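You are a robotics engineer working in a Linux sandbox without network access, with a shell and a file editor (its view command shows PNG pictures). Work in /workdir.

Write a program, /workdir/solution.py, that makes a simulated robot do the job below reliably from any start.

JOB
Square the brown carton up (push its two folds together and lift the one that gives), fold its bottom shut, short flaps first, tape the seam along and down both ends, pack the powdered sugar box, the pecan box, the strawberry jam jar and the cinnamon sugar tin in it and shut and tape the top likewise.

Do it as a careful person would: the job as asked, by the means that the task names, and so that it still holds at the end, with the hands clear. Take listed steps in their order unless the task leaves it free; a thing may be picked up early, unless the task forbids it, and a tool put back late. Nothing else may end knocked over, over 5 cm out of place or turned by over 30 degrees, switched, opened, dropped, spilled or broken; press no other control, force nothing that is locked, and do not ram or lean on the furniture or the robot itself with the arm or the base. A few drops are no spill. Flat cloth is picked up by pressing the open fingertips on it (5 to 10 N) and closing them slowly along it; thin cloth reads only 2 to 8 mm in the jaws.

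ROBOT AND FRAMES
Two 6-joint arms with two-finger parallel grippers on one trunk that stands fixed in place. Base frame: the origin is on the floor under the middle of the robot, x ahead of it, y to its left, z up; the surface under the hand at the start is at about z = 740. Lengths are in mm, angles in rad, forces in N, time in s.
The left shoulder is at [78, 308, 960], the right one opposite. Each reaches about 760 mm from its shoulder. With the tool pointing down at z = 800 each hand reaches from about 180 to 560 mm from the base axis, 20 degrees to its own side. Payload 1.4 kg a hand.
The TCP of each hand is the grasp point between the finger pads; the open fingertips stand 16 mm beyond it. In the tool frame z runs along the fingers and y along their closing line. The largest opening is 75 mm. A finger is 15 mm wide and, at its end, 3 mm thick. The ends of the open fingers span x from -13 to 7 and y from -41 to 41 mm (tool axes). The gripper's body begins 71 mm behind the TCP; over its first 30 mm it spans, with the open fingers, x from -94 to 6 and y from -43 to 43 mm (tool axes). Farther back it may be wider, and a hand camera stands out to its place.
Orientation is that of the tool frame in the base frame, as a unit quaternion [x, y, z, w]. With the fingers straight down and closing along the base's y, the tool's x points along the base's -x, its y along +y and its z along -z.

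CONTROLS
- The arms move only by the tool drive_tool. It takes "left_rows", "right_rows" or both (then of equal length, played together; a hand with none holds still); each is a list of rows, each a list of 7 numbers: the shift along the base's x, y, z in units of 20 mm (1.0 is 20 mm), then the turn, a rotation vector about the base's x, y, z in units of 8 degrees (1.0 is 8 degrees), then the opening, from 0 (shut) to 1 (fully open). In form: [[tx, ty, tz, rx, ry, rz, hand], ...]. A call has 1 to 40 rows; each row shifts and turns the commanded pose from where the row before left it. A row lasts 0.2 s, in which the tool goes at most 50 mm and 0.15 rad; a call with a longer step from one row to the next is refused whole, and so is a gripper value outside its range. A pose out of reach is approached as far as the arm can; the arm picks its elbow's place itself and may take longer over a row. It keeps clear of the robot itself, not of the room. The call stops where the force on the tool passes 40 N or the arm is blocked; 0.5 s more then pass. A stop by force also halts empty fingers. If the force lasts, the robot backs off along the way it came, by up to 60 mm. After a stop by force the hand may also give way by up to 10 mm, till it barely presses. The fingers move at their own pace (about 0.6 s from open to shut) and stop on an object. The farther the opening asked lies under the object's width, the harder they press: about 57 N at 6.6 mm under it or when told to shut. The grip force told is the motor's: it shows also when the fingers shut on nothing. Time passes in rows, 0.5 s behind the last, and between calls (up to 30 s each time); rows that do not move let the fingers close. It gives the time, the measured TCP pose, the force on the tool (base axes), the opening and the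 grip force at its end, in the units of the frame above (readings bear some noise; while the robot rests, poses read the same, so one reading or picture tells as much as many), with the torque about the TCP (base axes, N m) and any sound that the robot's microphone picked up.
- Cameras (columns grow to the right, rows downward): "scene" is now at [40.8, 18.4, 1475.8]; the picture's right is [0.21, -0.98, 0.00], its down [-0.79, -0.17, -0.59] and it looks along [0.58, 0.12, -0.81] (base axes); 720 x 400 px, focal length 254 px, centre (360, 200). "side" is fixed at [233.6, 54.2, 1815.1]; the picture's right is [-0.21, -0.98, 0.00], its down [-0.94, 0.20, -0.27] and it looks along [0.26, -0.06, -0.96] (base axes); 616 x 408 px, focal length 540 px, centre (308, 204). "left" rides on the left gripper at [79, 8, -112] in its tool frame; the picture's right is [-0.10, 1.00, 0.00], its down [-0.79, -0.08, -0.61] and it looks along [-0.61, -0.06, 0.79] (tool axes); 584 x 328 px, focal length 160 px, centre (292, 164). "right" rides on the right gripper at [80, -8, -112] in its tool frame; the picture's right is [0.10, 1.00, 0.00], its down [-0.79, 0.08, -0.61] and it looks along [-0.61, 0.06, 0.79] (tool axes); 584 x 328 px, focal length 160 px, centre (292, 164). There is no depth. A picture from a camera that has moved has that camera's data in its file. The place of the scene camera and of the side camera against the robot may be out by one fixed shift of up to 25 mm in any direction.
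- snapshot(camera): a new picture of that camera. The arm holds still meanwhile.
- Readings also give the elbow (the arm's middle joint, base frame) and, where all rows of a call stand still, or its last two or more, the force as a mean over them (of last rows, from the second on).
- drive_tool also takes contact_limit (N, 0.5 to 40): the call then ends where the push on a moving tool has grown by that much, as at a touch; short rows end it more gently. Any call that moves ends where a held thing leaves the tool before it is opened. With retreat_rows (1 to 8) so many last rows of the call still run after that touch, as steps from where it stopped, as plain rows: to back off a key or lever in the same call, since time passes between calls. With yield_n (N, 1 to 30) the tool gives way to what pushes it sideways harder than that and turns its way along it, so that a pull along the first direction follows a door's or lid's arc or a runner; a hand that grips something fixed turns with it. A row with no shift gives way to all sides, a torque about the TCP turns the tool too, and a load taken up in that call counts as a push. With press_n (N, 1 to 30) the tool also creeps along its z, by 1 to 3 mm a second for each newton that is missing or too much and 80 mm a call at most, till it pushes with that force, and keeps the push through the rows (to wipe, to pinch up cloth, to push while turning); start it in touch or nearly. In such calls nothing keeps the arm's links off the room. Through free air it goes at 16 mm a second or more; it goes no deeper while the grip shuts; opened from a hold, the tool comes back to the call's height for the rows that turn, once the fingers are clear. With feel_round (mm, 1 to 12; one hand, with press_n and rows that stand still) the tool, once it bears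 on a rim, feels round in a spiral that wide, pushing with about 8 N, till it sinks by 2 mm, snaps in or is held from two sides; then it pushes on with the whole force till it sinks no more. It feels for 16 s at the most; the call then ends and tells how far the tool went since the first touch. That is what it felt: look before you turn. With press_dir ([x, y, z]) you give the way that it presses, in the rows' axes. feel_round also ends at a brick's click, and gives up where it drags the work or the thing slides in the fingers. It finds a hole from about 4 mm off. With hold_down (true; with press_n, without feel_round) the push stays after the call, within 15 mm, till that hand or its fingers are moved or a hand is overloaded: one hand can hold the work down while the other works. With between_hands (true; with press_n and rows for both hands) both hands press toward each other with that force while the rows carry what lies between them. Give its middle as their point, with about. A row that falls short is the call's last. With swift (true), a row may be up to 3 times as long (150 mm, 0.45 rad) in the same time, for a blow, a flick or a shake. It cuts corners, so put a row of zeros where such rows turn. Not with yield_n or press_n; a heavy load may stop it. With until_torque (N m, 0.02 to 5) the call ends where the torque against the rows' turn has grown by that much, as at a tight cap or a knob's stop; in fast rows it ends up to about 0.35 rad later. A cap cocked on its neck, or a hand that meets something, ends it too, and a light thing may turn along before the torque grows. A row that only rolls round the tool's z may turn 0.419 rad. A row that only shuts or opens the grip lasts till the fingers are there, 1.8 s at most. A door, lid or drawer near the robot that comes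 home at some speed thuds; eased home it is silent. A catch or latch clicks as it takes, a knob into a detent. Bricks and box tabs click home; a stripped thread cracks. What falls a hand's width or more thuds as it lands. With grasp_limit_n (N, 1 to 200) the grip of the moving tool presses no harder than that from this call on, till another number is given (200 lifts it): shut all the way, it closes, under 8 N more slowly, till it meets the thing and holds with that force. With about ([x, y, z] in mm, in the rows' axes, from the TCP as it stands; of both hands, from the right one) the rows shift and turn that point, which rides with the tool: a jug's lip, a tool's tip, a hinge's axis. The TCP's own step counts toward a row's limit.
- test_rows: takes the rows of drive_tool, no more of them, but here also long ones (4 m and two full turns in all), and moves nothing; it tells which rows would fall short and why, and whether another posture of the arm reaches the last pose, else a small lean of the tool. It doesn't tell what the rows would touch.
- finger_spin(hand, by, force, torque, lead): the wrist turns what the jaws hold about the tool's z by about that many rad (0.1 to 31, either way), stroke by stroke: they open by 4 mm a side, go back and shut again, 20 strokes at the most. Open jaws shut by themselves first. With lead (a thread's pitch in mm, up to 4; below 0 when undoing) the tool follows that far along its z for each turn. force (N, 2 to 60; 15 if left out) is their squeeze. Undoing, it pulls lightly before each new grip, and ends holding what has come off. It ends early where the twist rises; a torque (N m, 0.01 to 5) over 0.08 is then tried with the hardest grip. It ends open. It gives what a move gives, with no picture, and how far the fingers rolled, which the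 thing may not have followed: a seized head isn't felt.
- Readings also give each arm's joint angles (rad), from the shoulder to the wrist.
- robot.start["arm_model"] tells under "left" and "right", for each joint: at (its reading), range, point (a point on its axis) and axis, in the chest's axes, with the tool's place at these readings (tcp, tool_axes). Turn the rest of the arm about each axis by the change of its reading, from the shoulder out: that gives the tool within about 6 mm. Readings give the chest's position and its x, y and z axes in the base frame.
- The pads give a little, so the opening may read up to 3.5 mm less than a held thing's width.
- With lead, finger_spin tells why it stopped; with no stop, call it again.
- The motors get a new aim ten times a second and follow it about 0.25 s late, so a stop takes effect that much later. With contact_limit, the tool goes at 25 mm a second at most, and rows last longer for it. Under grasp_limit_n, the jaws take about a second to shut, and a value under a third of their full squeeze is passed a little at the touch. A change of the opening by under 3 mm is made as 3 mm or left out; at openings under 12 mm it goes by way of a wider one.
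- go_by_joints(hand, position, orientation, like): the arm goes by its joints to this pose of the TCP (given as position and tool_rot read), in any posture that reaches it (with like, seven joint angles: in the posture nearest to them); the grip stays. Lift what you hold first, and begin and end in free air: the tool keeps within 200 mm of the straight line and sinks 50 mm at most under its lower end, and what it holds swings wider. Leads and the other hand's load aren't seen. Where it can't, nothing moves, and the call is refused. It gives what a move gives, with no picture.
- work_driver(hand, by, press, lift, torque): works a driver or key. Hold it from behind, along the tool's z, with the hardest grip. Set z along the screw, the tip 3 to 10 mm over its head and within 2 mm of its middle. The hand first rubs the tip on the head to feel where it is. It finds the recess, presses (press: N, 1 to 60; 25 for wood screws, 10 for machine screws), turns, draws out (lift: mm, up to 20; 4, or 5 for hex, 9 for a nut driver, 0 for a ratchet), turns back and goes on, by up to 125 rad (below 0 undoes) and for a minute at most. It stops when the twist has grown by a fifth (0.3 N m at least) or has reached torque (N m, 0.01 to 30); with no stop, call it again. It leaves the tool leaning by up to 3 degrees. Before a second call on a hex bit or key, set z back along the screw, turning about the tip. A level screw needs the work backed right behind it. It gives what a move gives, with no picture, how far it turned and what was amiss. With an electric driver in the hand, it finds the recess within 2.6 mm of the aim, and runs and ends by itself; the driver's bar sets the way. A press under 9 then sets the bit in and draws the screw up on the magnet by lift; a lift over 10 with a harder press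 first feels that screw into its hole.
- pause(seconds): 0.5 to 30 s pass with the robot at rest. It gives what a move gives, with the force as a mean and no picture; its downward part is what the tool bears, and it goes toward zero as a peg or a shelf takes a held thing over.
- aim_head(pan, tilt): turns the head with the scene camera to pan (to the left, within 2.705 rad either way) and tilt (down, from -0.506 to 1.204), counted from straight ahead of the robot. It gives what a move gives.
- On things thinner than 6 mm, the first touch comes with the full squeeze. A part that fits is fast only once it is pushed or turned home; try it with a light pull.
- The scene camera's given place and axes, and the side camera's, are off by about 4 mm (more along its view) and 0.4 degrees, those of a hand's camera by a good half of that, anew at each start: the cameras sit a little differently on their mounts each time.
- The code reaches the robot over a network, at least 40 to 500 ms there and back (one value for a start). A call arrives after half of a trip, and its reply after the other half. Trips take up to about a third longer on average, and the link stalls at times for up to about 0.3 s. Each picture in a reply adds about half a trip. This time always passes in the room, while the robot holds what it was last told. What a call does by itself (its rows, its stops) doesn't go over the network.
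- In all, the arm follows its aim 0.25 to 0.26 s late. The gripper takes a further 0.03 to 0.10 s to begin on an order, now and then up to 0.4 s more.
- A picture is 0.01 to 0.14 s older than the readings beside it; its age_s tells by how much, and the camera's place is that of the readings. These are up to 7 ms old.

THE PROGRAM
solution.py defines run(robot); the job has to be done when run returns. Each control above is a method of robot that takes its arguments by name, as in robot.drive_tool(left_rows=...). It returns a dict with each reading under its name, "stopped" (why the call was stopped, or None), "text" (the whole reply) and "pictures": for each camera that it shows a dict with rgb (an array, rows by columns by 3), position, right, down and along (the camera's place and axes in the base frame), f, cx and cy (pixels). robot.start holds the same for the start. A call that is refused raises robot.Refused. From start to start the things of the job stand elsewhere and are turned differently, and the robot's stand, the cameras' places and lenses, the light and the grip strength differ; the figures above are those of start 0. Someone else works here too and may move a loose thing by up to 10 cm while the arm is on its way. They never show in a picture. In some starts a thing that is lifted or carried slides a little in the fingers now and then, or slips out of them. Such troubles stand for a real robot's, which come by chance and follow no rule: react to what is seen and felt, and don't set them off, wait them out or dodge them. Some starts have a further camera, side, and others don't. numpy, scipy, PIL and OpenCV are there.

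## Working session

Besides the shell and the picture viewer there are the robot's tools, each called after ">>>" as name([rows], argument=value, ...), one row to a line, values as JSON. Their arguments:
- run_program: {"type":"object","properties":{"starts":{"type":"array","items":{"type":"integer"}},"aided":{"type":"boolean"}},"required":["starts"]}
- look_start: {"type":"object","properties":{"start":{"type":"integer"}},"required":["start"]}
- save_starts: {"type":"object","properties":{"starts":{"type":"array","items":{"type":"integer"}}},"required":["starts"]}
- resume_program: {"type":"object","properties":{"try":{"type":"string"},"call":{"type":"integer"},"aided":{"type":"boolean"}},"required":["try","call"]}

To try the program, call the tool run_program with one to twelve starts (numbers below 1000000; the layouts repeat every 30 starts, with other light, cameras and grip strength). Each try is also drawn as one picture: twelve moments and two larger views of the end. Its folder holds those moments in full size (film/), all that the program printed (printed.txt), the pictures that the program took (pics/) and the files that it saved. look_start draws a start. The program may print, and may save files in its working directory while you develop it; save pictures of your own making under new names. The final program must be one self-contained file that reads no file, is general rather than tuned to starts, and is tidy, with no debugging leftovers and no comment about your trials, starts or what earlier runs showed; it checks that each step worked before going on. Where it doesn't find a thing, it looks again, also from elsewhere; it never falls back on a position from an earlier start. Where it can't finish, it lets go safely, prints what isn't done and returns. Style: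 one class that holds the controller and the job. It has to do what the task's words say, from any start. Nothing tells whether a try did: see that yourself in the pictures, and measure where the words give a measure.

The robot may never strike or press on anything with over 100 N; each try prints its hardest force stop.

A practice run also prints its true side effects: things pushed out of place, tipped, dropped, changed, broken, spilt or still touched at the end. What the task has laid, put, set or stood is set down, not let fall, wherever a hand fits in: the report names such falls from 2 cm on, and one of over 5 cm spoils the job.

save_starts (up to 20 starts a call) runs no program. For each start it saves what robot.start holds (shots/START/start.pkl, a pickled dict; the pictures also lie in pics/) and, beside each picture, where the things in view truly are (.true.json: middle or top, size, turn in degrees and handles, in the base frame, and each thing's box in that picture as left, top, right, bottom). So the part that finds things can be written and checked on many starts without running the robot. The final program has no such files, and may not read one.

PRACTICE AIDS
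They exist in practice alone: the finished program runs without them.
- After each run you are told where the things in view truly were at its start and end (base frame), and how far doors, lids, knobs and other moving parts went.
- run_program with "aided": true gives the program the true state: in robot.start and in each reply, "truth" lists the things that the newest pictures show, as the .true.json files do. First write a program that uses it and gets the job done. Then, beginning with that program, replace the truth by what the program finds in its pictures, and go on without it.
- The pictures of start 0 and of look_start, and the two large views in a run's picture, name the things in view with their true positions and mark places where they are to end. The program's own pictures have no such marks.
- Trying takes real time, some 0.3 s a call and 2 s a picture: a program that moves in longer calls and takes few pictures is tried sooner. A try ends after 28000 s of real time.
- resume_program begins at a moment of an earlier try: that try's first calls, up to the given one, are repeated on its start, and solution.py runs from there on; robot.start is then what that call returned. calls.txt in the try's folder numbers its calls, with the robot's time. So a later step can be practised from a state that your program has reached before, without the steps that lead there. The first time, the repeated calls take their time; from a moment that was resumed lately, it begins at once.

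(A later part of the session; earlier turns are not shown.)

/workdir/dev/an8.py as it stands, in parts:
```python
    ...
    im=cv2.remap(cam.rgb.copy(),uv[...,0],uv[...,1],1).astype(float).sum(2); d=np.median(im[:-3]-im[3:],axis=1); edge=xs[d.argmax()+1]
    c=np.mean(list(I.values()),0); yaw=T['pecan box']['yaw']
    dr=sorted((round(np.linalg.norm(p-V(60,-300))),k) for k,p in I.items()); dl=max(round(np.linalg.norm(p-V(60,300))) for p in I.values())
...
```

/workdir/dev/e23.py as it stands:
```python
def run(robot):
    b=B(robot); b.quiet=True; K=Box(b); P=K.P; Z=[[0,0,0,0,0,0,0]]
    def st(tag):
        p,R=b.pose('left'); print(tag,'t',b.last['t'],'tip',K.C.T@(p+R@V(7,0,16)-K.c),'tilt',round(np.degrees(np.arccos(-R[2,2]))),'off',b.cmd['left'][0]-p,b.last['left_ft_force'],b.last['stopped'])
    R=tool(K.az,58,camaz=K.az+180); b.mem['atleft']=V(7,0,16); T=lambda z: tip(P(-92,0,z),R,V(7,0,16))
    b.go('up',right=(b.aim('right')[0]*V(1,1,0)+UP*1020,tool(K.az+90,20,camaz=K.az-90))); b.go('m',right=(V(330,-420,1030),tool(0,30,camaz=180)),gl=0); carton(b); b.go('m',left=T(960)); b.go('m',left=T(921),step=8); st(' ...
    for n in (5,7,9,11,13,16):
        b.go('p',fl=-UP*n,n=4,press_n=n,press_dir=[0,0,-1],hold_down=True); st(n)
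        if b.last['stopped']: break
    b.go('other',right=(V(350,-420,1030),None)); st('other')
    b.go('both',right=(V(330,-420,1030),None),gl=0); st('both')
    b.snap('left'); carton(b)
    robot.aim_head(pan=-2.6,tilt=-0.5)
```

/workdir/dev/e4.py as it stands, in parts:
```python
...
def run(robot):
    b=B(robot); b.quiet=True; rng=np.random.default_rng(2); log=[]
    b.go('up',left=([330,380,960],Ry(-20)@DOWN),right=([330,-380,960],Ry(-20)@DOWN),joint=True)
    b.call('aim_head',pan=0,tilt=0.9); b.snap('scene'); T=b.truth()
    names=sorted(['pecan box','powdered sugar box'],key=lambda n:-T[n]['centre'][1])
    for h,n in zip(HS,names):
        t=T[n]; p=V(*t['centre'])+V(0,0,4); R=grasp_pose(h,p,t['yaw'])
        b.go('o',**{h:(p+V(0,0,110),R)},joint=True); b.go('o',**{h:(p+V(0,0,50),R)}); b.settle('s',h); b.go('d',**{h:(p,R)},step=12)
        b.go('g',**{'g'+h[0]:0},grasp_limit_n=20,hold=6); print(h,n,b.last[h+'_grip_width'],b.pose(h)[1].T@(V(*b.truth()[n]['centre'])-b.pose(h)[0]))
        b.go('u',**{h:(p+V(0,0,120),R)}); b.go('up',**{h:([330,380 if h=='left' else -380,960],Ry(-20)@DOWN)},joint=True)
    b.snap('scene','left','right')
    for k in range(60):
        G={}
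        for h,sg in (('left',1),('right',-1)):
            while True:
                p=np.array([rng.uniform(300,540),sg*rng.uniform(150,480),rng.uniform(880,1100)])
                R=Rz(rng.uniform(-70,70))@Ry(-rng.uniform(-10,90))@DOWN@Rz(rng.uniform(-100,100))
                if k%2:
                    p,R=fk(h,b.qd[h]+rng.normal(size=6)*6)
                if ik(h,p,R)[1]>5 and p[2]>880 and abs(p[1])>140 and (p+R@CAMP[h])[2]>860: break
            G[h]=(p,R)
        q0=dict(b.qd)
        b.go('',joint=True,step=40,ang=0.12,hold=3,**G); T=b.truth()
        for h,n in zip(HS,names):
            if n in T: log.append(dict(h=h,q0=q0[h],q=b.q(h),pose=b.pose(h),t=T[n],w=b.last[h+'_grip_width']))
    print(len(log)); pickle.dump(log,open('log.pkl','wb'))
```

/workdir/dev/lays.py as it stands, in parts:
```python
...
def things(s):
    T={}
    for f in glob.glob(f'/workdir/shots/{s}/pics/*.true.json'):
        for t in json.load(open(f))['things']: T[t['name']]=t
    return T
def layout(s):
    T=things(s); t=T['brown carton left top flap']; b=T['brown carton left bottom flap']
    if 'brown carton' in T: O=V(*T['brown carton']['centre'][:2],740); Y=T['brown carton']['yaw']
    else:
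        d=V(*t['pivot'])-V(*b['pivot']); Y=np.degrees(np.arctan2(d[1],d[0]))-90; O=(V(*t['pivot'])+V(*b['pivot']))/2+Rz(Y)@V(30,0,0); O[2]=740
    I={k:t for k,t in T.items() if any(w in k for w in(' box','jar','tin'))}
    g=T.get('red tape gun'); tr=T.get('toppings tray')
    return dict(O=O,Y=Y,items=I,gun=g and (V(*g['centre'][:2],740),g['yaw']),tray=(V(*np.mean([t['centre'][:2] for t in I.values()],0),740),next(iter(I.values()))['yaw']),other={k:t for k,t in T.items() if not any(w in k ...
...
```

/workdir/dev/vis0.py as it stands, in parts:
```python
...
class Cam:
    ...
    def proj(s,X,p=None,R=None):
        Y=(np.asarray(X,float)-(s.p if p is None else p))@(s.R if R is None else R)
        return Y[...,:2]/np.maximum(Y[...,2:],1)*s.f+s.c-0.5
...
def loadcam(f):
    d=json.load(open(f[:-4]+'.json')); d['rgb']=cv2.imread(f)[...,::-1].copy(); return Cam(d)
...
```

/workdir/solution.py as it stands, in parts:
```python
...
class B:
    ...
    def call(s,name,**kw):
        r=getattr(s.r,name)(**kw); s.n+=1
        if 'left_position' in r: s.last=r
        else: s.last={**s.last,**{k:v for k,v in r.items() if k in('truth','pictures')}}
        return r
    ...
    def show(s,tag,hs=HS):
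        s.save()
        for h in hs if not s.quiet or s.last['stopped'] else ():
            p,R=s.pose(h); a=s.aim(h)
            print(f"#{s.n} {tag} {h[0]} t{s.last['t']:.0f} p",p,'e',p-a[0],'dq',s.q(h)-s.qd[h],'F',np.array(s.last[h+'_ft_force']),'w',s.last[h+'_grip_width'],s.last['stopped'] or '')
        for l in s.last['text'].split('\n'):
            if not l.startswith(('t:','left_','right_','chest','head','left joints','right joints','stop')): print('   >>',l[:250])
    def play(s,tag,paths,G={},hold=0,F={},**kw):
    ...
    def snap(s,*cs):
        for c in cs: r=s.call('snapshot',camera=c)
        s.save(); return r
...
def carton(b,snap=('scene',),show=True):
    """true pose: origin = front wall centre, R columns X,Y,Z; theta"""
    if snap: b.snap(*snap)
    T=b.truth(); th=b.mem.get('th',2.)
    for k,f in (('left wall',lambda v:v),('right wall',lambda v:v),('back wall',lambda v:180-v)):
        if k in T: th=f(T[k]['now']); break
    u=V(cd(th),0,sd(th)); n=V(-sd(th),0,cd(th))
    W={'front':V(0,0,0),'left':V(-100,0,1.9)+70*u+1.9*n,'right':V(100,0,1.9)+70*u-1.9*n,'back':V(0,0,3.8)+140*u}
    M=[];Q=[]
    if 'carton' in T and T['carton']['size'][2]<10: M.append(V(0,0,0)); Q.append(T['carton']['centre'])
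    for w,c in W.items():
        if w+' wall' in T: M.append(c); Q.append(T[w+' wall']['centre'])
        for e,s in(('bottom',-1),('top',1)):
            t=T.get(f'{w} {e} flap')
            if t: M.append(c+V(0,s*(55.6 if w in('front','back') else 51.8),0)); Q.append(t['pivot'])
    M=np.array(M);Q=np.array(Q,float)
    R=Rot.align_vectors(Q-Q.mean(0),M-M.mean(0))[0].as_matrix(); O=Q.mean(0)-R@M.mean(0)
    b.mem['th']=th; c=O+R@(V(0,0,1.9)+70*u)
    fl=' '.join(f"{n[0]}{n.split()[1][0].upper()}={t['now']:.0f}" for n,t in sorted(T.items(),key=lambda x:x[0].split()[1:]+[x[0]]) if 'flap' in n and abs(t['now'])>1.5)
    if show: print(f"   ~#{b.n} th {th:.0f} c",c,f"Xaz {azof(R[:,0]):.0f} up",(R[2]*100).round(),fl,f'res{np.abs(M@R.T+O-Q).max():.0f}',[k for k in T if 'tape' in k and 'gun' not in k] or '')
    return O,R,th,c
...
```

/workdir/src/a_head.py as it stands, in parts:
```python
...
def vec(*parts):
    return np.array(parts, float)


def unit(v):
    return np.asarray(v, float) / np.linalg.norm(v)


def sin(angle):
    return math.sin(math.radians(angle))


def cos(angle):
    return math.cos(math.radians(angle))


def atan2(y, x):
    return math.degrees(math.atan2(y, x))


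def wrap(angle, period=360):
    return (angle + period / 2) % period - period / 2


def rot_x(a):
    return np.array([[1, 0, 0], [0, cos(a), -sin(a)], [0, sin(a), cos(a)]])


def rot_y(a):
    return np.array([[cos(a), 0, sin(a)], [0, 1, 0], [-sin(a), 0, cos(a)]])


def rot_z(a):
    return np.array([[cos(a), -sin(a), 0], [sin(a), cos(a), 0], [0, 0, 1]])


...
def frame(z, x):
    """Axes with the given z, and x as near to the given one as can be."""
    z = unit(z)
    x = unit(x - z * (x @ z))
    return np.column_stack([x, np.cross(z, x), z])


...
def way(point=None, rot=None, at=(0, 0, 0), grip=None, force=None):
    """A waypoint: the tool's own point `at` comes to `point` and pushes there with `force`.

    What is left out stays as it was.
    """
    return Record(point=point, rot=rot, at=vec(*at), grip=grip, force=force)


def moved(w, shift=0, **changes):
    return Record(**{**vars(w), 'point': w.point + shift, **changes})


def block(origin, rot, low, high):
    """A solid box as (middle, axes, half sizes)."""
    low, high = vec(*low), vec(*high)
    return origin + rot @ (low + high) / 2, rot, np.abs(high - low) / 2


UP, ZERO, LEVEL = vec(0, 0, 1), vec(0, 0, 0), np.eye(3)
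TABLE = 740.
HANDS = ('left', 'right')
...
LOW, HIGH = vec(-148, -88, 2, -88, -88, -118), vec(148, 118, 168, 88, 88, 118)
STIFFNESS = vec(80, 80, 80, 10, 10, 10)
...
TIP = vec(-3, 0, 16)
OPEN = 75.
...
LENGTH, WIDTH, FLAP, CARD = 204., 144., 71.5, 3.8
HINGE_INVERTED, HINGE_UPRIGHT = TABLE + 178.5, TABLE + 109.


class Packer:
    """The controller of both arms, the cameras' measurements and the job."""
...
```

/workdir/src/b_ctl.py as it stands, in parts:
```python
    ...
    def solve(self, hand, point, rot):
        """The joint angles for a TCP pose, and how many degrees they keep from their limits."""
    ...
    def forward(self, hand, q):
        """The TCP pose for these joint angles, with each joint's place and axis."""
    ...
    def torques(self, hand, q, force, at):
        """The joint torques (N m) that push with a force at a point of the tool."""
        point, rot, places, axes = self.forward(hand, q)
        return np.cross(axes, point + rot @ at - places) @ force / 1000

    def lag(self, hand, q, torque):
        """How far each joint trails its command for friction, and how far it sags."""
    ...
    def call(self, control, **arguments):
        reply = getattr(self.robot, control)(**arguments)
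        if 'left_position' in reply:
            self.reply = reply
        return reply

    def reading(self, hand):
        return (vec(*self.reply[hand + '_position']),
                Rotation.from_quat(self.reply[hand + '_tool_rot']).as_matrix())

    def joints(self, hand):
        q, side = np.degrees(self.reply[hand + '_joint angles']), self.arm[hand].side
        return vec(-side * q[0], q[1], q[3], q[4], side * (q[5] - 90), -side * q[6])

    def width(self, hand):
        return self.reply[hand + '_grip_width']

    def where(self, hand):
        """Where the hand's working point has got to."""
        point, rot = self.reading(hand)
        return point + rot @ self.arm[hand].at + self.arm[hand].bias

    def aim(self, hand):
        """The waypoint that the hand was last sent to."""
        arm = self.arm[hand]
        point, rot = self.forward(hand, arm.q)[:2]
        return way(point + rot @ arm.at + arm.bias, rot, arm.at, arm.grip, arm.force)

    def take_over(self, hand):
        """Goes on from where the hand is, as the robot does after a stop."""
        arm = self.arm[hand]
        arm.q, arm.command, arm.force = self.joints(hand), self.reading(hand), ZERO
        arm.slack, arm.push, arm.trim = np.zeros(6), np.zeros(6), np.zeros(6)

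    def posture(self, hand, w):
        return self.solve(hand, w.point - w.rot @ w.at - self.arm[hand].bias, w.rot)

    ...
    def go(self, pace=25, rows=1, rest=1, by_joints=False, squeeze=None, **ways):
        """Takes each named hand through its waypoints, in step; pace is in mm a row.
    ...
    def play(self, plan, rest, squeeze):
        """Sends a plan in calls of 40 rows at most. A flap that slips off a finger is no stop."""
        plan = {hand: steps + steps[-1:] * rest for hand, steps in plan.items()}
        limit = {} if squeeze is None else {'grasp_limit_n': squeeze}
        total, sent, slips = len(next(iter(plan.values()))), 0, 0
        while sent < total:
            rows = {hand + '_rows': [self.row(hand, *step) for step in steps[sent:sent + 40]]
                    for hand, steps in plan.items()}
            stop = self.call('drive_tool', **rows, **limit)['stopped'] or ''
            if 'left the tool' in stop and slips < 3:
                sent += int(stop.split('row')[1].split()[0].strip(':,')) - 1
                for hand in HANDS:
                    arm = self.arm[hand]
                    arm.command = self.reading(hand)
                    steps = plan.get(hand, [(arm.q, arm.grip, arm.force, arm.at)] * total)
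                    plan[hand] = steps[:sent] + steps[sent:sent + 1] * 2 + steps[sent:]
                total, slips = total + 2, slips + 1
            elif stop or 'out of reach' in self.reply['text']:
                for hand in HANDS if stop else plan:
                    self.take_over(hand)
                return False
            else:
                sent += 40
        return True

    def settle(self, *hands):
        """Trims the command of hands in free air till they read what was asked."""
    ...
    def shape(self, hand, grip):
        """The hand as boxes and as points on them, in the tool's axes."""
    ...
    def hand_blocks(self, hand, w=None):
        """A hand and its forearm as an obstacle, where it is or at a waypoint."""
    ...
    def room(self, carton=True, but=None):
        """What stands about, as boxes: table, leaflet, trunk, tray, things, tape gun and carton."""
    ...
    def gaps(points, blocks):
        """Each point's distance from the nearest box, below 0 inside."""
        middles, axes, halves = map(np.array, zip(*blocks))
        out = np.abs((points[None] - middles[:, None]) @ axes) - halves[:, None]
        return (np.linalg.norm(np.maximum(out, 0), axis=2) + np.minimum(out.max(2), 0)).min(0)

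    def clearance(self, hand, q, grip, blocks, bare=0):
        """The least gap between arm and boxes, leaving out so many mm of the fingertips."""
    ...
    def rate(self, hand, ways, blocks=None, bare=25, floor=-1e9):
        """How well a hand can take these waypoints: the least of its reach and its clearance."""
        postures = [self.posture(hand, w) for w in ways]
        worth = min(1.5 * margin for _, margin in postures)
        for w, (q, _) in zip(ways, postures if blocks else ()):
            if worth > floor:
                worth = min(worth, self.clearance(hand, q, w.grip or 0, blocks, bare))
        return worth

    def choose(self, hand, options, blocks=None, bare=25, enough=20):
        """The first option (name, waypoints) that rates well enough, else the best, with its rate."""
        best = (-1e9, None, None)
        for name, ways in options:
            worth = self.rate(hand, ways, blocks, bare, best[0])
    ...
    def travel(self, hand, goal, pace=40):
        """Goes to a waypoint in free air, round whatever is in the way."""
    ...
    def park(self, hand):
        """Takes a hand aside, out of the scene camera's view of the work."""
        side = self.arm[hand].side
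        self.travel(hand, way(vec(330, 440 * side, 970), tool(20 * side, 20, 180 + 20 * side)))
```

```bash
cd /workdir && python3 - <<'E'
import re
p='src/a_head.py'; s=open(p).read()
s=s.replace("HINGE_INVERTED, HINGE_UPRIGHT = TABLE + 178.5, TABLE + 109.\n","""HINGE_INVERTED, HINGE_UPRIGHT = 178.5, 109.

# The tape gun as it lies, x along its handle toward the roller: its parts and the roller's middle.
GUN_PARTS = (((-153, -28, 16), (-20, -6, 42)), ((-21, -46, 0), (87, 62, 58)),
             ((87, -63, 0), (154, -22, 58)))
ROLLER = vec(143, -52, 29)
""")
open(p,'w').write(s)
p='src/b_ctl.py'; s=open(p).read()
s=s.replace("""        worth = min(1.5 * margin for _, margin in postures)
        for w, (q, _) in zip(ways, postures if blocks else ()):
            if worth > floor:
                worth = min(worth, self.clearance(hand, q, w.grip or 0, blocks, bare))
        return worth
""","""        worth = min(1.5 * margin for _, margin in postures)
        for w, (q, _) in zip(ways, postures):
            if worth > floor and w.force is not None:
                led = q + np.degrees(self.torques(hand, q, w.force, w.at) / STIFFNESS)
                lead = np.linalg.norm(self.forward(hand, led)[0] - self.forward(hand, q)[0])
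                worth = min(worth, 115 - lead, 3 * (led - LOW).min() + 6, 3 * (HIGH - led).min() + 6)
            if worth > floor and blocks:
                worth = min(worth, self.clearance(hand, q, w.grip or 0, blocks, bare))
        return worth
""")
open(p,'w').write(s)
E
cat > src/d_open.py <<'E'

    # ------------------------------------------------------------------ the carton's frame

    def at(self, x, y, z):
        """A point of the carton's frame, z above the table."""
        return self.carton.foot + rot_z(self.carton.yaw) @ vec(x, y, z)

    def along(self, x, y, z):
        return rot_z(self.carton.yaw) @ vec(x, y, z)

    def tool(self, heading, tilt, camera):
        """A tool's axes, with headings counted from the carton's X."""
        return rot_z(self.carton.yaw) @ tool(heading, tilt, camera)

    def carton_blocks(self):
        carton, axes = self.carton, rot_z(self.carton.yaw)
        if carton.hinge:
            top = carton.hinge + 6 + FLAP * max(0, *map(cos, carton.flaps.values()))
            return [block(carton.foot, axes, (-104, -74, 0), (104, 74, top))]
        side, deep = axes @ rot_y(-carton.shear), 4 + 30 * sin(carton.shear)
        return [block(self.at(-102, 0, 4), side, (0, -127, -deep), (WIDTH, 127, 4)),
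                block(self.at(102, 0, 4), side, (0, -127, -4), (WIDTH, 127, deep)),
                block(self.at(-102, 0, 4) + side[:, 0] * WIDTH, axes, (0, -127, -deep), (LENGTH, 127, 4))]

    # ------------------------------------------------------------------ squaring up

    def choose_backstop(self):
        """The left fingertips on the table at the left fold, clear of the wall that will rise."""
        blocks = self.room(carton=False)[1:] + [
            block(self.carton.foot, rot_z(self.carton.yaw), (-88, -127, 0), (100, 127, 150)),
            block(ZERO, LEVEL, (0, -900, 600), (1200, 900, TABLE - 10))]
        options = ((None, [way(self.at(-108, 0, 0), self.tool(turn, tilt, turn + 180 + roll), TIP, 0,
                               self.along(22, 0, -5))])
                   for tilt, turn, roll in product((44, 36, 52), (20, 0, 40, -20), (90, 60, 30, -60, -90)))
        return self.choose('left', options, blocks, enough=14)

    def choose_pusher(self):
        """The right fingertips at the right fold, and lifted with it."""
        options = ((None, [way(self.at(244, 0, z), self.tool(90, lean, -90 + turn) , TIP, 0,
                               self.along(-28, 0, 0)) for z in (0, 60)])
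                   for lean, turn in product((0, 8, 16, 24), (0, 25, -25)))
        return self.choose('right', options, self.room(carton=False)[1:], enough=14)

    def corner_catch(self, shear, lean, out=0., force=None):
        """The right fingers astride the lying tube's upper right corner."""
        tilt = min(50, 90 - shear / 2)
        rot = rot_z(self.carton.yaw) @ rot_y(tilt) @ tool(90, lean, -90)
        corner = self.at(100 + 140 * cos(shear) + 1.9 / math.tan(math.radians(shear / 2)), 0,
                         7.6 + 140 * sin(shear))
        deep = min(25, 20 / math.tan(math.radians(shear / 2)))
        return way(corner + rot[:, 2] * (deep - out), rot, TIP, 40,
                   None if force is None else self.along(*force))

    def choose_catch(self):
        options = ((lean, [self.corner_catch(35, lean, 35), self.corner_catch(35, lean),
                           self.corner_catch(135, lean)]) for lean in (0, 8, 16, 24, 32))
        return self.choose('right', options, self.room(carton=False)[1:], enough=10)

    def flap_pinch(self, middle, axes, slant, x, back=0., dip=5., grip=0.):
        """The left fingers on the upper near flap of a tube with this middle and these axes."""
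        rot = rot_z(slant) @ rot_y(dip) @ frame(vec(1, 0, 0), vec(0, 1, 0))
        return way(middle + axes @ (vec(x, -113, 72) - rot[:, 2] * back), axes @ rot, grip=grip)

    def choose_pinch(self):
        middle, axes = self.at(0, 0, 74), rot_z(self.carton.yaw)
        upright = self.spot.foot + UP * 127, rot_z(self.spot.yaw) @ rot_x(-90)
        options = (((slant, x, dip), [self.flap_pinch(middle, axes, slant, x, 55, dip + 5, 60),
                                      self.flap_pinch(middle, axes, slant, x, 0, dip),
                                      self.flap_pinch(*upright, slant, x, 0, dip)])
                   for dip, x, slant in product((5, 14), (-35, -55), (30, 38, 22, 46)))
        return self.choose('left', options, self.room(carton=False)[1:], enough=10)

    def rate_place(self, floor):
        """How well the flat carton can be opened, bent over and stood up where it lies."""
        outline = np.array([self.at(x, y, 5) for x in range(-100, 241, 34) for y in (-127, -64, 0, 64, 127)])
        leaning = np.array([self.at(-104 - z, y, z) for z in (10, 30, 50) for y in range(-127, 128, 32)])
        others = self.room(carton=False)[1:]
        worth = min(self.gaps(outline, others).min() + 8, self.gaps(leaning, others).min() - 8,
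                    min(self.at(-115, 0, 0)[0], self.at(255, 0, 0)[0]) - self.edge - 15,
                    self.carton.foot[0] - self.edge - 70)
        for choice in (self.choose_pusher, self.choose_catch, self.choose_pinch, self.choose_backstop):
            if worth > floor:
                worth = min(worth, choice()[0])
        return worth

    def better_place(self):
        """The shortest shift of the flat carton that leaves room and reach for both hands."""
        home, best = self.carton.foot, (-1e9, ZERO)
        shifts = sorted((vec(x, y, 0) for x, y in product(range(-125, 51, 25), range(-125, 126, 25))),
                        key=np.linalg.norm)
        for shift in shifts:
            self.carton.foot = home + shift
            cost = np.linalg.norm(shift) / 30 + 3 * shift.any()
            worth = min(13, self.rate_place(best[0] + cost)) - cost if 13 - cost > best[0] else -1e9
            if worth > best[0]:
                best = (worth, shift)
        self.carton.foot = home
        return best[1]

    def slide_flat(self):
        """Slides the flat carton, under the right fingertips, to where both hands can work on it."""
        for _ in range(3):
            shift = self.better_place()
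            if not shift.any():
                return
            options = ((None, [way(self.at(30, 0, 6) + d, tool(10, tilt, 190), TIP, 0)
                               for d in (UP * 40, shift)]) for tilt in (0, 8, 16, 24, 32))
            above, end = self.choose('right', options, enough=12)[2]
            self.travel('right', above)
            self.settle('right')
            press = -7 * UP
            pull = press + 3.6 * unit(shift)
            self.go(8, right=[moved(end, -shift), way(force=press), way(force=pull),
                              moved(end, force=pull), way(force=press)])
            self.take_over('right')
            self.step('right', UP * 50)
            self.park('right')
            self.look()

    def push_folds(self, push):
        """Pushes the two folds together and lifts the right one till the tube springs open."""
        stop, pusher = self.choose_backstop()[2][0], self.choose_pusher()[2][0]
        stop, pusher = (moved(stop, self.along(-8, 0, 0), force=ZERO),
                        moved(pusher, self.along(14, 0, 0), force=ZERO))
        self.travel('left', moved(stop, UP * 60))
        self.travel('right', moved(pusher, UP * 60))
        self.go(15, left=moved(stop, UP * 22), right=moved(pusher, UP * 22))
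        self.settle('left', 'right')
        self.look('left', 'right')
        self.go(6, left=moved(stop, -3 * UP), right=moved(pusher, -6 * UP))
        pusher = moved(pusher, UP * (self.where('right')[2] + 2 - TABLE))
        self.go(5, left=way(force=-5 * UP), right=[pusher, moved(pusher, self.along(-34, 0, 0))])
        self.go(left=way(force=self.along(.8 * push, 0, -5)), right=way(force=self.along(-push, 0, 0)))
        start, pusher = self.where('right'), self.aim('right')
        for z in (15, 30, 45, 60, 80):
            self.go(4, right=moved(pusher, self.along(-z * z / 400, 0, z)))
            if (start - self.where('right')) @ self.along(1, 0, 0) > 45:
                break
        here = way(self.where('right'), pusher.rot, TIP)
        self.go(10, left=way(force=-4 * UP), right=moved(here, force=self.along(-5, 0, 0)))
        self.go(10, right=[moved(here, self.along(60, 0, 0), force=ZERO),
                           way(self.at(270, 0, 90), pusher.rot, TIP)])

    def bend_over(self):
        """Bends the tube far past square, so that it springs back to square."""
        lean, shear = self.choose_catch()[1], self.carton.shear
        self.travel('right', self.corner_catch(shear, lean, 40))
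        self.settle('right')
        self.look('right')
        rising = [self.corner_catch(a, lean, force=(-3, 0, np.interp(a, (65, 88), (0, -6))))
                  for a in np.linspace(shear, 88, 6)[1:]]
        self.go(8, right=[self.corner_catch(shear, lean), *rising, way(force=self.along(-3, 0, -10))])
        stop = self.aim('left')
        self.go(15, left=[way(force=ZERO), moved(stop, self.along(-15, 0, 70), force=ZERO),
                          moved(stop, self.along(-130, 0, 150), force=ZERO)])
        self.go(8, right=[self.corner_catch(a, lean, force=(-2, 0, -10)) for a in (105, 120, 135, 143)])
        self.go(8, right=[*(self.corner_catch(a, lean, force=(0, 0, -3)) for a in (130, 115, 102)),
                          self.corner_catch(95, lean, 12, ZERO), self.corner_catch(95, lean, 55)])

    def square_up(self):
        for push in (28, 31, 31):
            if self.carton.shear < 15:
                self.push_folds(push)
                self.look(shear=(2, 35))
        if self.carton.shear < 15:
            raise RuntimeError('the flat carton does not open')
        self.bend_over()
        self.park('right')
        self.look(shear=(88,))

    def stand_up(self, hinge):
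        """Takes the lying carton by its upper near flap and stands it on the work spot, near end up."""
        slant, x, dip = self.choose_pinch()[1]
        self.travel('left', self.flap_pinch(self.at(0, 0, 74), rot_z(self.carton.yaw), slant, x, 55, dip + 5, 60))
        self.settle('left')
        self.look('left')
        middle, axes = self.at(0, 0, 74), rot_z(self.carton.yaw)
        self.go(8, left=self.flap_pinch(middle, axes, slant, x, 0, dip, 60))
        self.go(rows=4, left=way(grip=0), squeeze=200)
        goal, turn = self.spot.foot + self.along(0, 0, 0), wrap(self.spot.yaw - self.carton.yaw)
        tail, path = hinge - 51.5, []
        for u in np.linspace(0, 1, 7):
            tilted = rot_z(self.carton.yaw + turn * u) @ rot_x(-90 * u)
            place = middle + (goal + rot_z(self.spot.yaw) @ vec(20, 0, 0) - middle) * u
            place[2] = TABLE + tail * sin(90 * u) + 74 * cos(90 * u) + 20
            path.append(self.flap_pinch(place, tilted, slant, x, 0, dip))
        self.go(12, left=path)
        self.go(5, left=self.flap_pinch(goal + UP * (tail + 3), tilted, slant, x, 0, dip))
        self.go(rows=4, left=way(grip=50))
        self.carton = Record(foot=goal, yaw=self.spot.yaw, shear=88, hinge=hinge,
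                             flaps=dict(left=0, right=0, near=0, far=0))
        self.step('left', self.along(-50, 0, 60))
        self.park('left')
        self.look()
E
cat > src/e_flaps.py <<'E'

    # ------------------------------------------------------------------ folding the flaps

    def on_short_flap(self, side, angle, grip=OPEN, out=0., push=1.):
        """The right hand astride a short flap's crease, its inner finger bearing on the flap.

        While the flap is steep the finger's sloping back cams its edge over, so that the push is
        mostly downward and the light carton stays put.
        """
        inward = vec(-side, 0, 0)
        up_flap, off_flap = (inward * sin(angle) + UP * cos(angle),
                             UP * sin(angle) - inward * cos(angle))
        if angle < 45:
            tip = up_flap * FLAP - unit(inward + UP) * 18
        else:
            tip = up_flap * np.interp(angle, (45, 90), (FLAP - 18, 56))
        tip = vec(side * LENGTH / 2, -30, self.carton.hinge) + tip + off_flap * 3.5 + UP * out
        lean = np.interp(angle, (45, 110), (34, 0))
        rot = rot_y(-side * lean) @ tool(90, np.interp(angle, (45, 120), (10, 3)), -90)
        slant = np.interp(angle, (0, 70), (16, 0))
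        force = (inward * sin(slant) - UP * cos(slant)) * push * np.interp(
            angle, (0, 20, 45, 70, 100, 160), (3.3, 4, 6, 7, 4, 1.5))
        return way(self.at(*tip), rot_z(self.carton.yaw) @ rot, (-3, side * (grip / 2 + 1.5), 16), grip,
                   self.along(*force))

    def fold_short(self, side):
        """Folds a short flap far into the carton, so that it springs back to level."""
        name = 'right' if side > 0 else 'left'
        start = self.carton.flaps[name]
        self.travel('right', self.on_short_flap(side, start, out=35, push=0))
        self.settle('right')
        self.look('right')
        self.go(6, right=self.on_short_flap(side, start, push=0))
        for part in ((12, 25), (35, 45, 60), (75, 95)):
            self.go(5, right=[self.on_short_flap(side, a) for a in part])
        self.go(4, right=[self.on_short_flap(side, a, grip) for a, grip in ((120, 56), (140, 44), (163, 24))])
        self.go(6, right=[self.on_short_flap(side, 140, 42), self.on_short_flap(side, 117, 54, push=0)])
        self.step('right', UP * 70, 10)
        self.carton.flaps[name] = 87
        self.look()

    def fold_shorts(self):
        for side in (1, -1):
            self.fold_short(side)
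E
cat > src/z_main.py <<'E'

    # ------------------------------------------------------------------ the job

    def choose_spot(self):
        self.spot = Record(foot=vec(435, -225, TABLE), yaw=-55.)

    def prepare(self):
        for hand in HANDS:
            self.step(hand, UP * max(0, 970 - self.where(hand)[2]))
        self.go(40, by_joints=True, **{hand: way(vec(330, 440 * side, 970), tool(20 * side, 20, 180 + 20 * side))
                                       for hand, side in zip(HANDS, (1, -1))})
        self.survey()
        self.choose_spot()

    def steps(self):
        return [('find the things', self.prepare),
                ('slide the carton within reach', self.slide_flat),
                ('square the carton up', self.square_up),
                ('stand the carton up', lambda: self.stand_up(HINGE_INVERTED)),
                ('fold the short bottom flaps', self.fold_shorts)]

    def work(self):
        steps = self.steps()
        for k, (name, step) in enumerate(steps):
            try:
                step()
            except (RuntimeError, self.robot.Refused) as trouble:
                print(f'Stopped: {trouble}. Not done:', '; '.join(name for name, _ in steps[k:]))
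                return


def run(robot):
    Packer(robot).work()
E
cat > dev/aid.py <<'E'


# ======================= practice harness (never part of the final program)
import pickle, glob, sys, time, os, json
np.set_printoptions(precision=0, suppress=True, linewidth=200)
CFG = dict(stop=None, pics=True, vision=False)
NAMES = {'powdered sugar box': 'sugar', 'pecan box': 'pecan', 'strawberry jam jar': 'jar', 'cinnamon sugar tin': 'tin'}
def true_carton(T, th0=2.):
    """R, O (front wall centre), theta, flap angles by true name"""
    th = th0
    for k, f in (('left wall', lambda v: v), ('right wall', lambda v: v), ('back wall', lambda v: 180 - v)):
        if k in T: th = f(T[k]['now']); break
    u = vec(cos(th), 0, sin(th)); n = vec(-sin(th), 0, cos(th))
    W = {'front': vec(0, 0, 0), 'left': vec(-100, 0, 1.9) + 70 * u + 1.9 * n, 'right': vec(100, 0, 1.9) + 70 * u - 1.9 * n, 'back': vec(0, 0, 3.8) + 140 * u}
    M = []; Q = []
    if 'carton' in T and T['carton']['size'][2] < 10: M.append(vec(0, 0, 0)); Q.append(T['carton']['centre'])
    for w, c in W.items():
        if w + ' wall' in T: M.append(c); Q.append(T[w + ' wall']['centre'])
        for e, s in (('bottom', -1), ('top', 1)):
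            t = T.get(f'{w} {e} flap')
            if t: M.append(c + vec(0, s * (55.6 if w in ('front', 'back') else 51.8), 0)); Q.append(t['pivot'])
    if len(M) < 3: return None
    M = np.array(M); Q = np.array(Q, float)
    if np.linalg.svd(M - M.mean(0))[1][1] < 20: return None
    R = Rotation.align_vectors(Q - Q.mean(0), M - M.mean(0))[0].as_matrix(); O = Q.mean(0) - R @ M.mean(0)
    return dict(R=R, O=O, th=th, c=O + R @ (vec(0, 0, 1.9) + 70 * u), W={w: O + R @ c for w, c in W.items()}, fl={k[:-5]: t['now'] for k, t in T.items() if 'flap' in k})
def as_record(t, old=None):
    R, th = t['R'], t['th']
    if abs(R[2, 1]) > .7:
        X = R[:, 0] * np.sign(-R[1, 0]); yaw = atan2(X[1], X[0]); C = rot_z(yaw); end = 'top' if R[2, 1] > 0 else 'bottom'
        loc = {w: C.T @ (p - t['c']) for w, p in t['W'].items()}
        who = dict(left=min(loc, key=lambda w: loc[w][0]), right=max(loc, key=lambda w: loc[w][0]), near=min(loc, key=lambda w: loc[w][1]), far=max(loc, key=lambda w: loc[w][1]))
        d = loc[who['far']] - loc[who['near']]
        fl = {k: t['fl'].get(f'{w} {end}', old.flaps[k] if old is not None and old.hinge else 0) for k, w in who.items()}
        return Record(foot=vec(*t['c'][:2], TABLE), yaw=yaw, shear=atan2(d[1], d[0]), hinge=HINGE_INVERTED if t['c'][2] > 835 else HINGE_UPRIGHT, flaps=fl)
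    X = R[:, 0] * np.sign(-R[1, 0]); low = min(('front', 'back'), key=lambda w: t['W'][w][2])
    return Record(foot=vec(*t['W'][low][:2], TABLE), yaw=atan2(X[1], X[0]), shear=th, hinge=0, flaps={})
class Dev(Packer):
    def __init__(s, robot):
        super().__init__(robot); s.n = 0; s.k = 0; s.th = 2.; s.T = {}; s.t0 = time.time()
        if robot.start['t'] > 0:
            for f in sorted(glob.glob('/workdir/runs/*/marks.json'), reverse=True):
                hit = [m for m in json.load(open(f)) if abs(m[0] - robot.start['t']) < 1e-6 and m[1] == list(robot.start['left_position']) and m[2] == list(robot.start['right_position'])]
                if hit: s.__dict__.update(pickle.load(open(f[:-10] + f'state{hit[-1][3]}.pkl', 'rb'))); break
            else: raise SystemExit('no state')
        s.logf = open('log.txt', 'w'); s.marks = []; s.shots = []; s.truths = robot.start.get('truth') or []
    def log(s, *a): print(*a, file=s.logf, flush=True)
    def truth(s): return {t['name'].replace('brown carton ', '').replace('brown ', ''): t for t in s.truths}
    def state(s):
        t = true_carton(s.truth(), s.th)
        if not t: return ''
        s.th = t['th']; r = as_record(t); R = t['R']; tilt = max(min(abs(R[2, i]), np.sqrt(max(0, 1 - R[2, i] ** 2))) for i in range(3))
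        return f"| c {t['c'][0]:.0f},{t['c'][1]:.0f},{t['c'][2] - 740:.0f} yaw {r.yaw:.0f} th {r.shear:.0f} " + (f"up {np.round(R[2] * 100).astype(int).tolist()} " if tilt > .015 else '') + ' '.join(f"{k[0]}{k.split()[1][0].upper()}={v:.0f}" for k, v in sorted(t['fl'].items(), key=lambda x: x[0].split()[::-1]) if abs(v) > 1.5)
    def felt(s, h):
        a = s.arm[h]; q = s.joints(h); qc = s.solve(h, *a.command)[0]; f, sag = s.lag(h, q, np.radians(a.push) * STIFFNESS)
        tau = STIFFNESS * np.radians(qc - q - a.trim - a.slack * f - sag)
        if a.weight: tau = tau - s.torques(h, q, UP * a.weight[0], a.weight[1])
        J = np.array([s.torques(h, q, e, a.at) for e in LEVEL]); W = 1 / (STIFFNESS * np.radians(f))
        return np.linalg.lstsq((J * W).T, tau * W, rcond=None)[0]
    def call(s, control, **kw):
        r = super().call(control, **kw); s.n += 1
        if r.get('truth') is not None: s.truths = r['truth']
        f = sys._getframe(1)
        while f.f_code.co_name in ('play', 'go', 'step', 'call', 'picture'): f = f.f_back
        who = f.f_code.co_name + (':' + f.f_back.f_code.co_name if f.f_code.co_name in ('travel', 'settle', 'park') else f':{f.f_lineno - f.f_code.co_firstlineno}')
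        if control == 'snapshot':
            s.shots.append(dict(n=s.n, cam=kw['camera'], who=who, step=s.k, truth=s.truth(), pic={k: v for k, v in r['pictures'][kw['camera']].items() if k != 'rgb'}, carton=pickle.loads(pickle.dumps(s.carton)),
                                q={h: s.joints(h) for h in HANDS}, arm={h: pickle.loads(pickle.dumps(s.arm[h])) for h in HANDS}, read={h: s.reading(h) for h in HANDS}, w={h: s.width(h) for h in HANDS}, head=s.reply.get('head pan, tilt')))
        if control == 'drive_tool':
            C = rot_z(s.carton.yaw) if s.carton else LEVEL; o = ''
            for h in HANDS:
                if h + '_rows' in kw and not who.startswith('travel') or r['stopped']:
                    p = C.T @ (s.where(h) - s.carton.foot) if s.carton else s.where(h)
                    o += f"{h[0]}({p[0]:.0f},{p[1]:.0f},{p[2]:.0f}) e{C.T @ (s.where(h) - s.aim(h).point)} F{np.round(C.T @ s.felt(h), 0)} w{s.width(h):.0f} ".replace('. ', ' ').replace('.]', ']').replace('  ', ' ').replace('[ ', '[').replace('-0 ', '0 ').replace('-0]', '0]')
            extra = [l[:170] for l in r['text'].split('\n') if not l.startswith(('t:', 'left_', 'right_', 'chest', 'head', 'left joints', 'right joints', 'stop'))] + ([r['stopped'][:110]] if r['stopped'] else [])
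            if not who.startswith('settle') or extra: s.log(f"#{s.n} {who} {o}{s.state()}", *[' >>' + e for e in extra if e])
        return r
    def mark(s):
        st = {k: v for k, v in s.__dict__.items() if k not in ('robot', 'reply', 'logf', 'marks', 'shots', 'truths', 'shapes', 't0')}
        pickle.dump(st, open(f'state{s.n}.pkl', 'wb')); r = s.reply
        s.marks.append([r['t'], list(r['left_position']), list(r['right_position']), s.n]); json.dump(s.marks, open('marks.json', 'w')); pickle.dump(s.shots, open('shots.pkl', 'wb'))
    def choose(s, hand, options, *a, **k):
        b = super().choose(hand, options, *a, **k); f = sys._getframe(1)
        if 'rate_' not in f.f_back.f_code.co_name and 'rate_' not in f.f_code.co_name: s.log(f'   {f.f_code.co_name} {b[0]:.0f} {b[1]}')
        return b
    def work(s):
        steps = s.steps(); out = []
        try:
            while s.k < len(steps) and s.k != CFG['stop']:
                name, step = steps[s.k]; s.log(f'== {s.k} {name} (call {s.n})'); out.append(f'{s.k}@{s.n}')
                step(); s.k += 1; s.mark()
        except RuntimeError as e: print('FAILED', e); s.log('FAILED', e)
        finally: pickle.dump(s.shots, open('shots.pkl', 'wb'))
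        print(*out, f'end@{s.n} real {time.time() - s.t0:.0f}s', s.state())
class Aided(Dev):
    def survey(s):
        s.call('aim_head', pan=-.25, tilt=.95); s.call('snapshot', camera='scene'); s.sync(); T = s.truth()
        s.things = {v: Record(foot=vec(*T[k]['centre'][:2], T[k]['foot_top_z'][0]), yaw=T[k]['yaw'], size=vec(*T[k]['size']), held=False) for k, v in NAMES.items()}
        s.tray = Record(foot=vec(*np.mean([t.foot[:2] for t in s.things.values()], 0), TABLE), yaw=s.things['pecan'].yaw, size=vec(204, 204, 13), held=False)
        s.edge = float(EDGES[int(np.argmin(np.linalg.norm(np.array(EDGES)[:, :2] - s.carton.foot[:2], axis=1)))][2])
        s.go(40, by_joints=True, right=way(vec(400, -540, 960), tool(-20, 15, 160))); s.call('snapshot', camera='right'); g = s.truth()['red tape gun']
        s.gun = Record(foot=vec(*g['centre'][:2], TABLE), yaw=g['yaw'], held=False); s.log('gun', s.gun); s.call('snapshot', camera='scene')
    def sync(s):
        t = true_carton(s.truth(), s.th)
        if t: s.th = t['th']; s.carton = as_record(t, s.carton)
    def look(s, *hands, **k):
        for c in (*(hands if CFG['pics'] else ()), *(['scene'] if CFG['pics'] or not hands else [])): s.call('snapshot', camera=c)
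        s.sync()
def run(robot):
    (Dev if CFG['vision'] else Aided)(robot).work()
E
python3 - <<'E'
import sys; sys.path.insert(0,'/workdir/dev')
exec(open('/workdir/dev/lays.py').read().split("if __name__")[0]); exec(open('/workdir/dev/vis0.py').read())
out=[]
for s in range(30):
    L=layout(s); cam=loadcam(glob.glob(f'/workdir/shots/{s}/pics/*scene.png')[0])
    xs=np.arange(150,420,1.); ys=np.arange(-100,350,5.); G=np.stack(np.meshgrid(xs,ys,indexing='ij'),-1); uv=cam.proj(np.dstack([G,np.full(G.shape[:2],740.)])).astype('f4')
    im=cv2.remap(cam.rgb,uv[...,0],uv[...,1],1).astype(float)[...,0]; pr=np.percentile(im,70,axis=1); e=xs[np.argmax(pr>0.85*np.median(pr[-60:]))]
    out.append([round(L['O'][0]),round(L['O'][1]),int(e)])
print(out); open('/workdir/dev/edges.py','w').write('EDGES = '+str(out)+'\n')
E
cat > tools/mk2.sh <<'E'
#!/bin/bash
# mk2.sh [python statement for CFG] [extra files]
cd /workdir; cfg="$1"; shift; cat src/*.py dev/edges.py dev/aid.py "$@" > solution.py; echo "CFG.update($cfg)" >> solution.py; python3 -m pyflakes solution.py 2>/dev/null | grep -v "imported but\|redefinition"; python3 -c "import ast;ast.parse(open('solution.py').read())"
E
chmod +x tools/mk2.sh; tools/mk2.sh ""
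```

```text
[[454, -240, 284], [504, -114, 288], [414, -271, 241], [520, -86, 331], [471, -225, 287], [489, -123, 281], [514, -141, 326], [530, -87, 339], [556, -266, 277], [487, -318, 282], [451, -147, 234], [445, -210, 275], [496, -242, 276], [404, -111, 236], [405, -114, 234], [491, -155, 337], [428, -101, 231], [508, -287, 332], [442, -270, 284], [495, -154, 283], [483, -237, 274], [431, -176, 222], [470, -240, 277], [507, -243, 286], [451, -249, 277], [411, -289, 235], [520, -248, 335], [523, -211, 333], [405, -300, 237], [499, -149, 329]]
```

```bash
cd /workdir && cat > dev/off.py <<'E'
"""offline: a Packer on an ideal robot in one of the saved layouts"""
import sys,glob,json,pickle,time
sys.path.insert(0,'/workdir/dev')
import lays
exec(''.join(open(f).read() for f in sorted(glob.glob('/workdir/src/*.py'))))
exec(open('/workdir/dev/edges.py').read())
np.set_printoptions(precision=0,suppress=True,linewidth=200)
NAMES={'powdered sugar box':'sugar','pecan box':'pecan','strawberry jam jar':'jar','cinnamon sugar tin':'tin'}
class Fake:
    Refused=KeyError
    def __init__(s,st): s.start=pickle.load(open(f'/workdir/shots/{st}/start.pkl','rb'))
class Off(Packer):
    def __init__(s,st,verbose=False):
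        super().__init__(Fake(st)); L=lays.layout(st); s.verbose=verbose
        s.carton=Record(foot=L['O'],yaw=L['Y'],shear=2,hinge=0,flaps={}); s.edge=EDGES[st][2]
        s.things={NAMES[k]:Record(foot=vec(*t['centre'][:2],744),yaw=t['yaw'],size=vec(*t['size']),held=False) for k,t in L['items'].items()}
        s.tray=Record(foot=L['tray'][0],yaw=L['tray'][1],size=vec(204,204,13),held=False)
        G=json.load(open('/workdir/dev/guns.json')) if glob.glob('/workdir/dev/guns.json') else {}
        g=L['gun'] or (str(st) in G and (vec(*G[str(st)][:2],740),G[str(st)][2])) or (vec(s.edge+230,-660,740),10); s.gun=Record(foot=g[0],yaw=g[1],held=False); s.choose_spot()
        for h in HANDS: sd=s.arm[h].side; s.arm[h].q=s.posture(h,way(vec(330,440*sd,970),tool(20*sd,20,180+20*sd)))[0]
    def where(s,h): return s.aim(h).point
    def settle(s,*a): pass
    def look(s,*a,**k): pass
    def take_over(s,h):
        if not hasattr(s.arm[h],'q'): super().take_over(h)
    def play(s,plan,rest,squeeze):
        f=sys._getframe(1)
        while f.f_code.co_name in ('play','go','step'): f=f.f_back
        trav=f.f_code.co_name=='travel'
        if trav: f=f.f_back
        n=len(next(iter(plan.values()))); mg={h:99 for h in plan}; cl={h:(99,'') for h in plan}; hh=99
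        for i in sorted({*range(0,n,2),n-1}):
            for h,st in plan.items(): a=s.arm[h]; a.q,a.grip,a.force,a.at=st[i]
            for h in plan:
                a=s.arm[h]; mg[h]=min(mg[h],s.rate(h,[s.aim(h)])); o=HANDS[h=='left']
                cl[h]=min(cl[h],(s.clearance(h,a.q,a.grip,s.room(False)[1:]),'room'),(s.clearance(h,a.q,a.grip,s.room(False)[:1],25)+5,'table'),(s.clearance(h,a.q,a.grip,s.carton_blocks() if trav else s.plates(),0 if trav else 30),'carton'),(s.clearance(h,a.q,a.grip,s.hand_blocks(o)),'hand'))
        bad=any(mg[h]<4 or cl[h][0]<6 for h in plan)
        if s.verbose or bad: print(f"   {f.f_code.co_name}:{f.f_lineno-f.f_code.co_firstlineno}{'T' if trav else ''} n{n}",*[f'{h[0]} ik {mg[h]:.0f} {cl[h][1]} {cl[h][0]:.0f};' for h in plan])
        return True
    def plates(s):
        c=s.carton
        if not c.hinge: return [block(ZERO,LEVEL,(0,0,0),(1,1,1))]
        A=rot_z(c.yaw); top=c.hinge+6+FLAP*max(0,cos(max(c.flaps['near'],c.flaps['far'])))
        return [block(c.foot,A,(-102,g*70,0),(102,g*74,top)) for g in (1,-1)]+[block(c.foot,A,(g*100,-70,0),(g*104,70,c.hinge+2)) for g in (1,-1)]
E
cat > dev/s1.py <<'E'
exec(open('/workdir/dev/off.py').read())
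for st in map(int,sys.argv[1:]) if sys.argv[1:] else range(30):
    P=Off(st); t=time.time(); r0=P.rate_place(-99); d=P.better_place(); P.carton.foot=P.carton.foot+d
    B=[f() for f in (P.choose_backstop,P.choose_pusher,P.choose_catch,P.choose_pinch)]
    print(st,f'{r0:.0f}',d[:2],f'{P.rate_place(-99):.0f}',[(round(b[0]),b[1]) for b in B],f'{time.time()-t:.1f}s',flush=True)
E
python3 dev/s1.py
```

```text
0 -28 [-100.   75.] -0 [(24, None), (0, None), (27, 0), (0, (30, -35, 14))] 0.6s
1 -25 [-75. -50.] 0 [(12, None), (0, None), (54, 0), (10, (22, -55, 5))] 0.4s
2 -35 [-75. 100.] -6 [(7, None), (-4, None), (21, 0), (0, (22, -35, 14))] 0.8s
3 -54 [-125.   50.] -18 [(16, None), (-18, None), (20, 0), (-18, (30, -35, 14))] 1.0s
4 -59 [-100.  125.] -35 [(16, None), (-31, None), (22, 16), (-35, (22, -35, 14))] 0.9s
5 -17 [-75. -25.] 2 [(8, None), (2, None), (48, 0), (9, (22, -35, 14))] 0.4s
6 -57 [-125.  125.] -35 [(14, None), (-35, None), (32, 16), (-29, (22, -55, 14))] 0.8s
7 -44 [-125.    0.] -12 [(1, None), (-12, None), (27, 0), (-7, (38, -35, 14))] 0.9s
8 -57 [-125.  125.] -4 [(1, None), (-3, None), (44, 0), (12, (22, -35, 14))] 0.7s
9 -33 [-75.  50.] -11 [(-11, None), (-4, None), (25, 0), (21, (30, -35, 5))] 0.5s
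10 -8 [-75. -25.] 4 [(16, None), (4, None), (34, 0), (7, (22, -35, 14))] 0.5s
11 -39 [-75. 100.] -9 [(27, None), (-9, None), (20, 0), (-8, (30, -35, 14))] 0.8s
12 -55 [-125.  125.] -12 [(14, None), (-12, None), (14, 0), (-5, (22, -35, 14))] 1.0s
13 -3 [0. 0.] -3 [(17, None), (0, None), (46, 0), (-3, (22, -35, 14))] 0.5s
14 -6 [-25. -75.] 9 [(14, None), (9, None), (44, 0), (12, (30, -35, 14))] 0.2s
15 -41 [-75. 100.] -15 [(16, None), (-15, None), (29, 0), (-13, (46, -35, 14))] 0.8s
16 -30 [-50.  25.] -16 [(24, None), (-16, None), (13, 0), (-12, (22, -35, 14))] 0.9s
17 -74 [-125.  125.] -45 [(16, None), (-45, None), (17, 24), (-23, (22, -35, 14))] 0.8s
18 -38 [-75. 100.] -8 [(1, None), (-8, None), (18, 0), (4, (22, -35, 14))] 0.8s
19 -16 [-75. -25.] 3 [(12, None), (3, None), (48, 0), (15, (30, -35, 14))] 0.4s
20 -63 [-100.  125.] -44 [(-2, None), (-44, None), (20, 24), (-38, (22, -35, 14))] 0.8s
21 -62 [-50.  75.] -50 [(-1, None), (-49, None), (21, 32), (-50, (22, -35, 14))] 1.0s
22 -38 [-100.  100.] -4 [(24, None), (-4, None), (25, 0), (-3, (30, -35, 14))] 0.8s
23 -30 [-125.    0.] -11 [(0, None), (-11, None), (14, 0), (10, (38, -35, 5))] 0.6s
24 -44 [-100.   75.] -17 [(-8, None), (-17, None), (21, 8), (-3, (22, -55, 14))] 0.9s
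25 -57 [-50. 125.] -26 [(0, None), (-26, None), (10, 8), (-14, (22, -55, 5))] 1.1s
26 -38 [-50. 100.] -15 [(-15, None), (-15, None), (52, 0), (10, (38, -55, 5))] 0.6s
27 -28 [-75.   0.] -8 [(-1, None), (-6, None), (36, 0), (14, (30, -35, 5))] 0.4s
28 -60 [-50. 125.] -32 [(2, None), (-32, None), (18, 16), (-23, (22, -35, 14))] 1.0s
29 -57 [-125.  125.] -25 [(16, None), (-24, None), (25, 8), (-24, (22, -55, 14))] 0.8s
```

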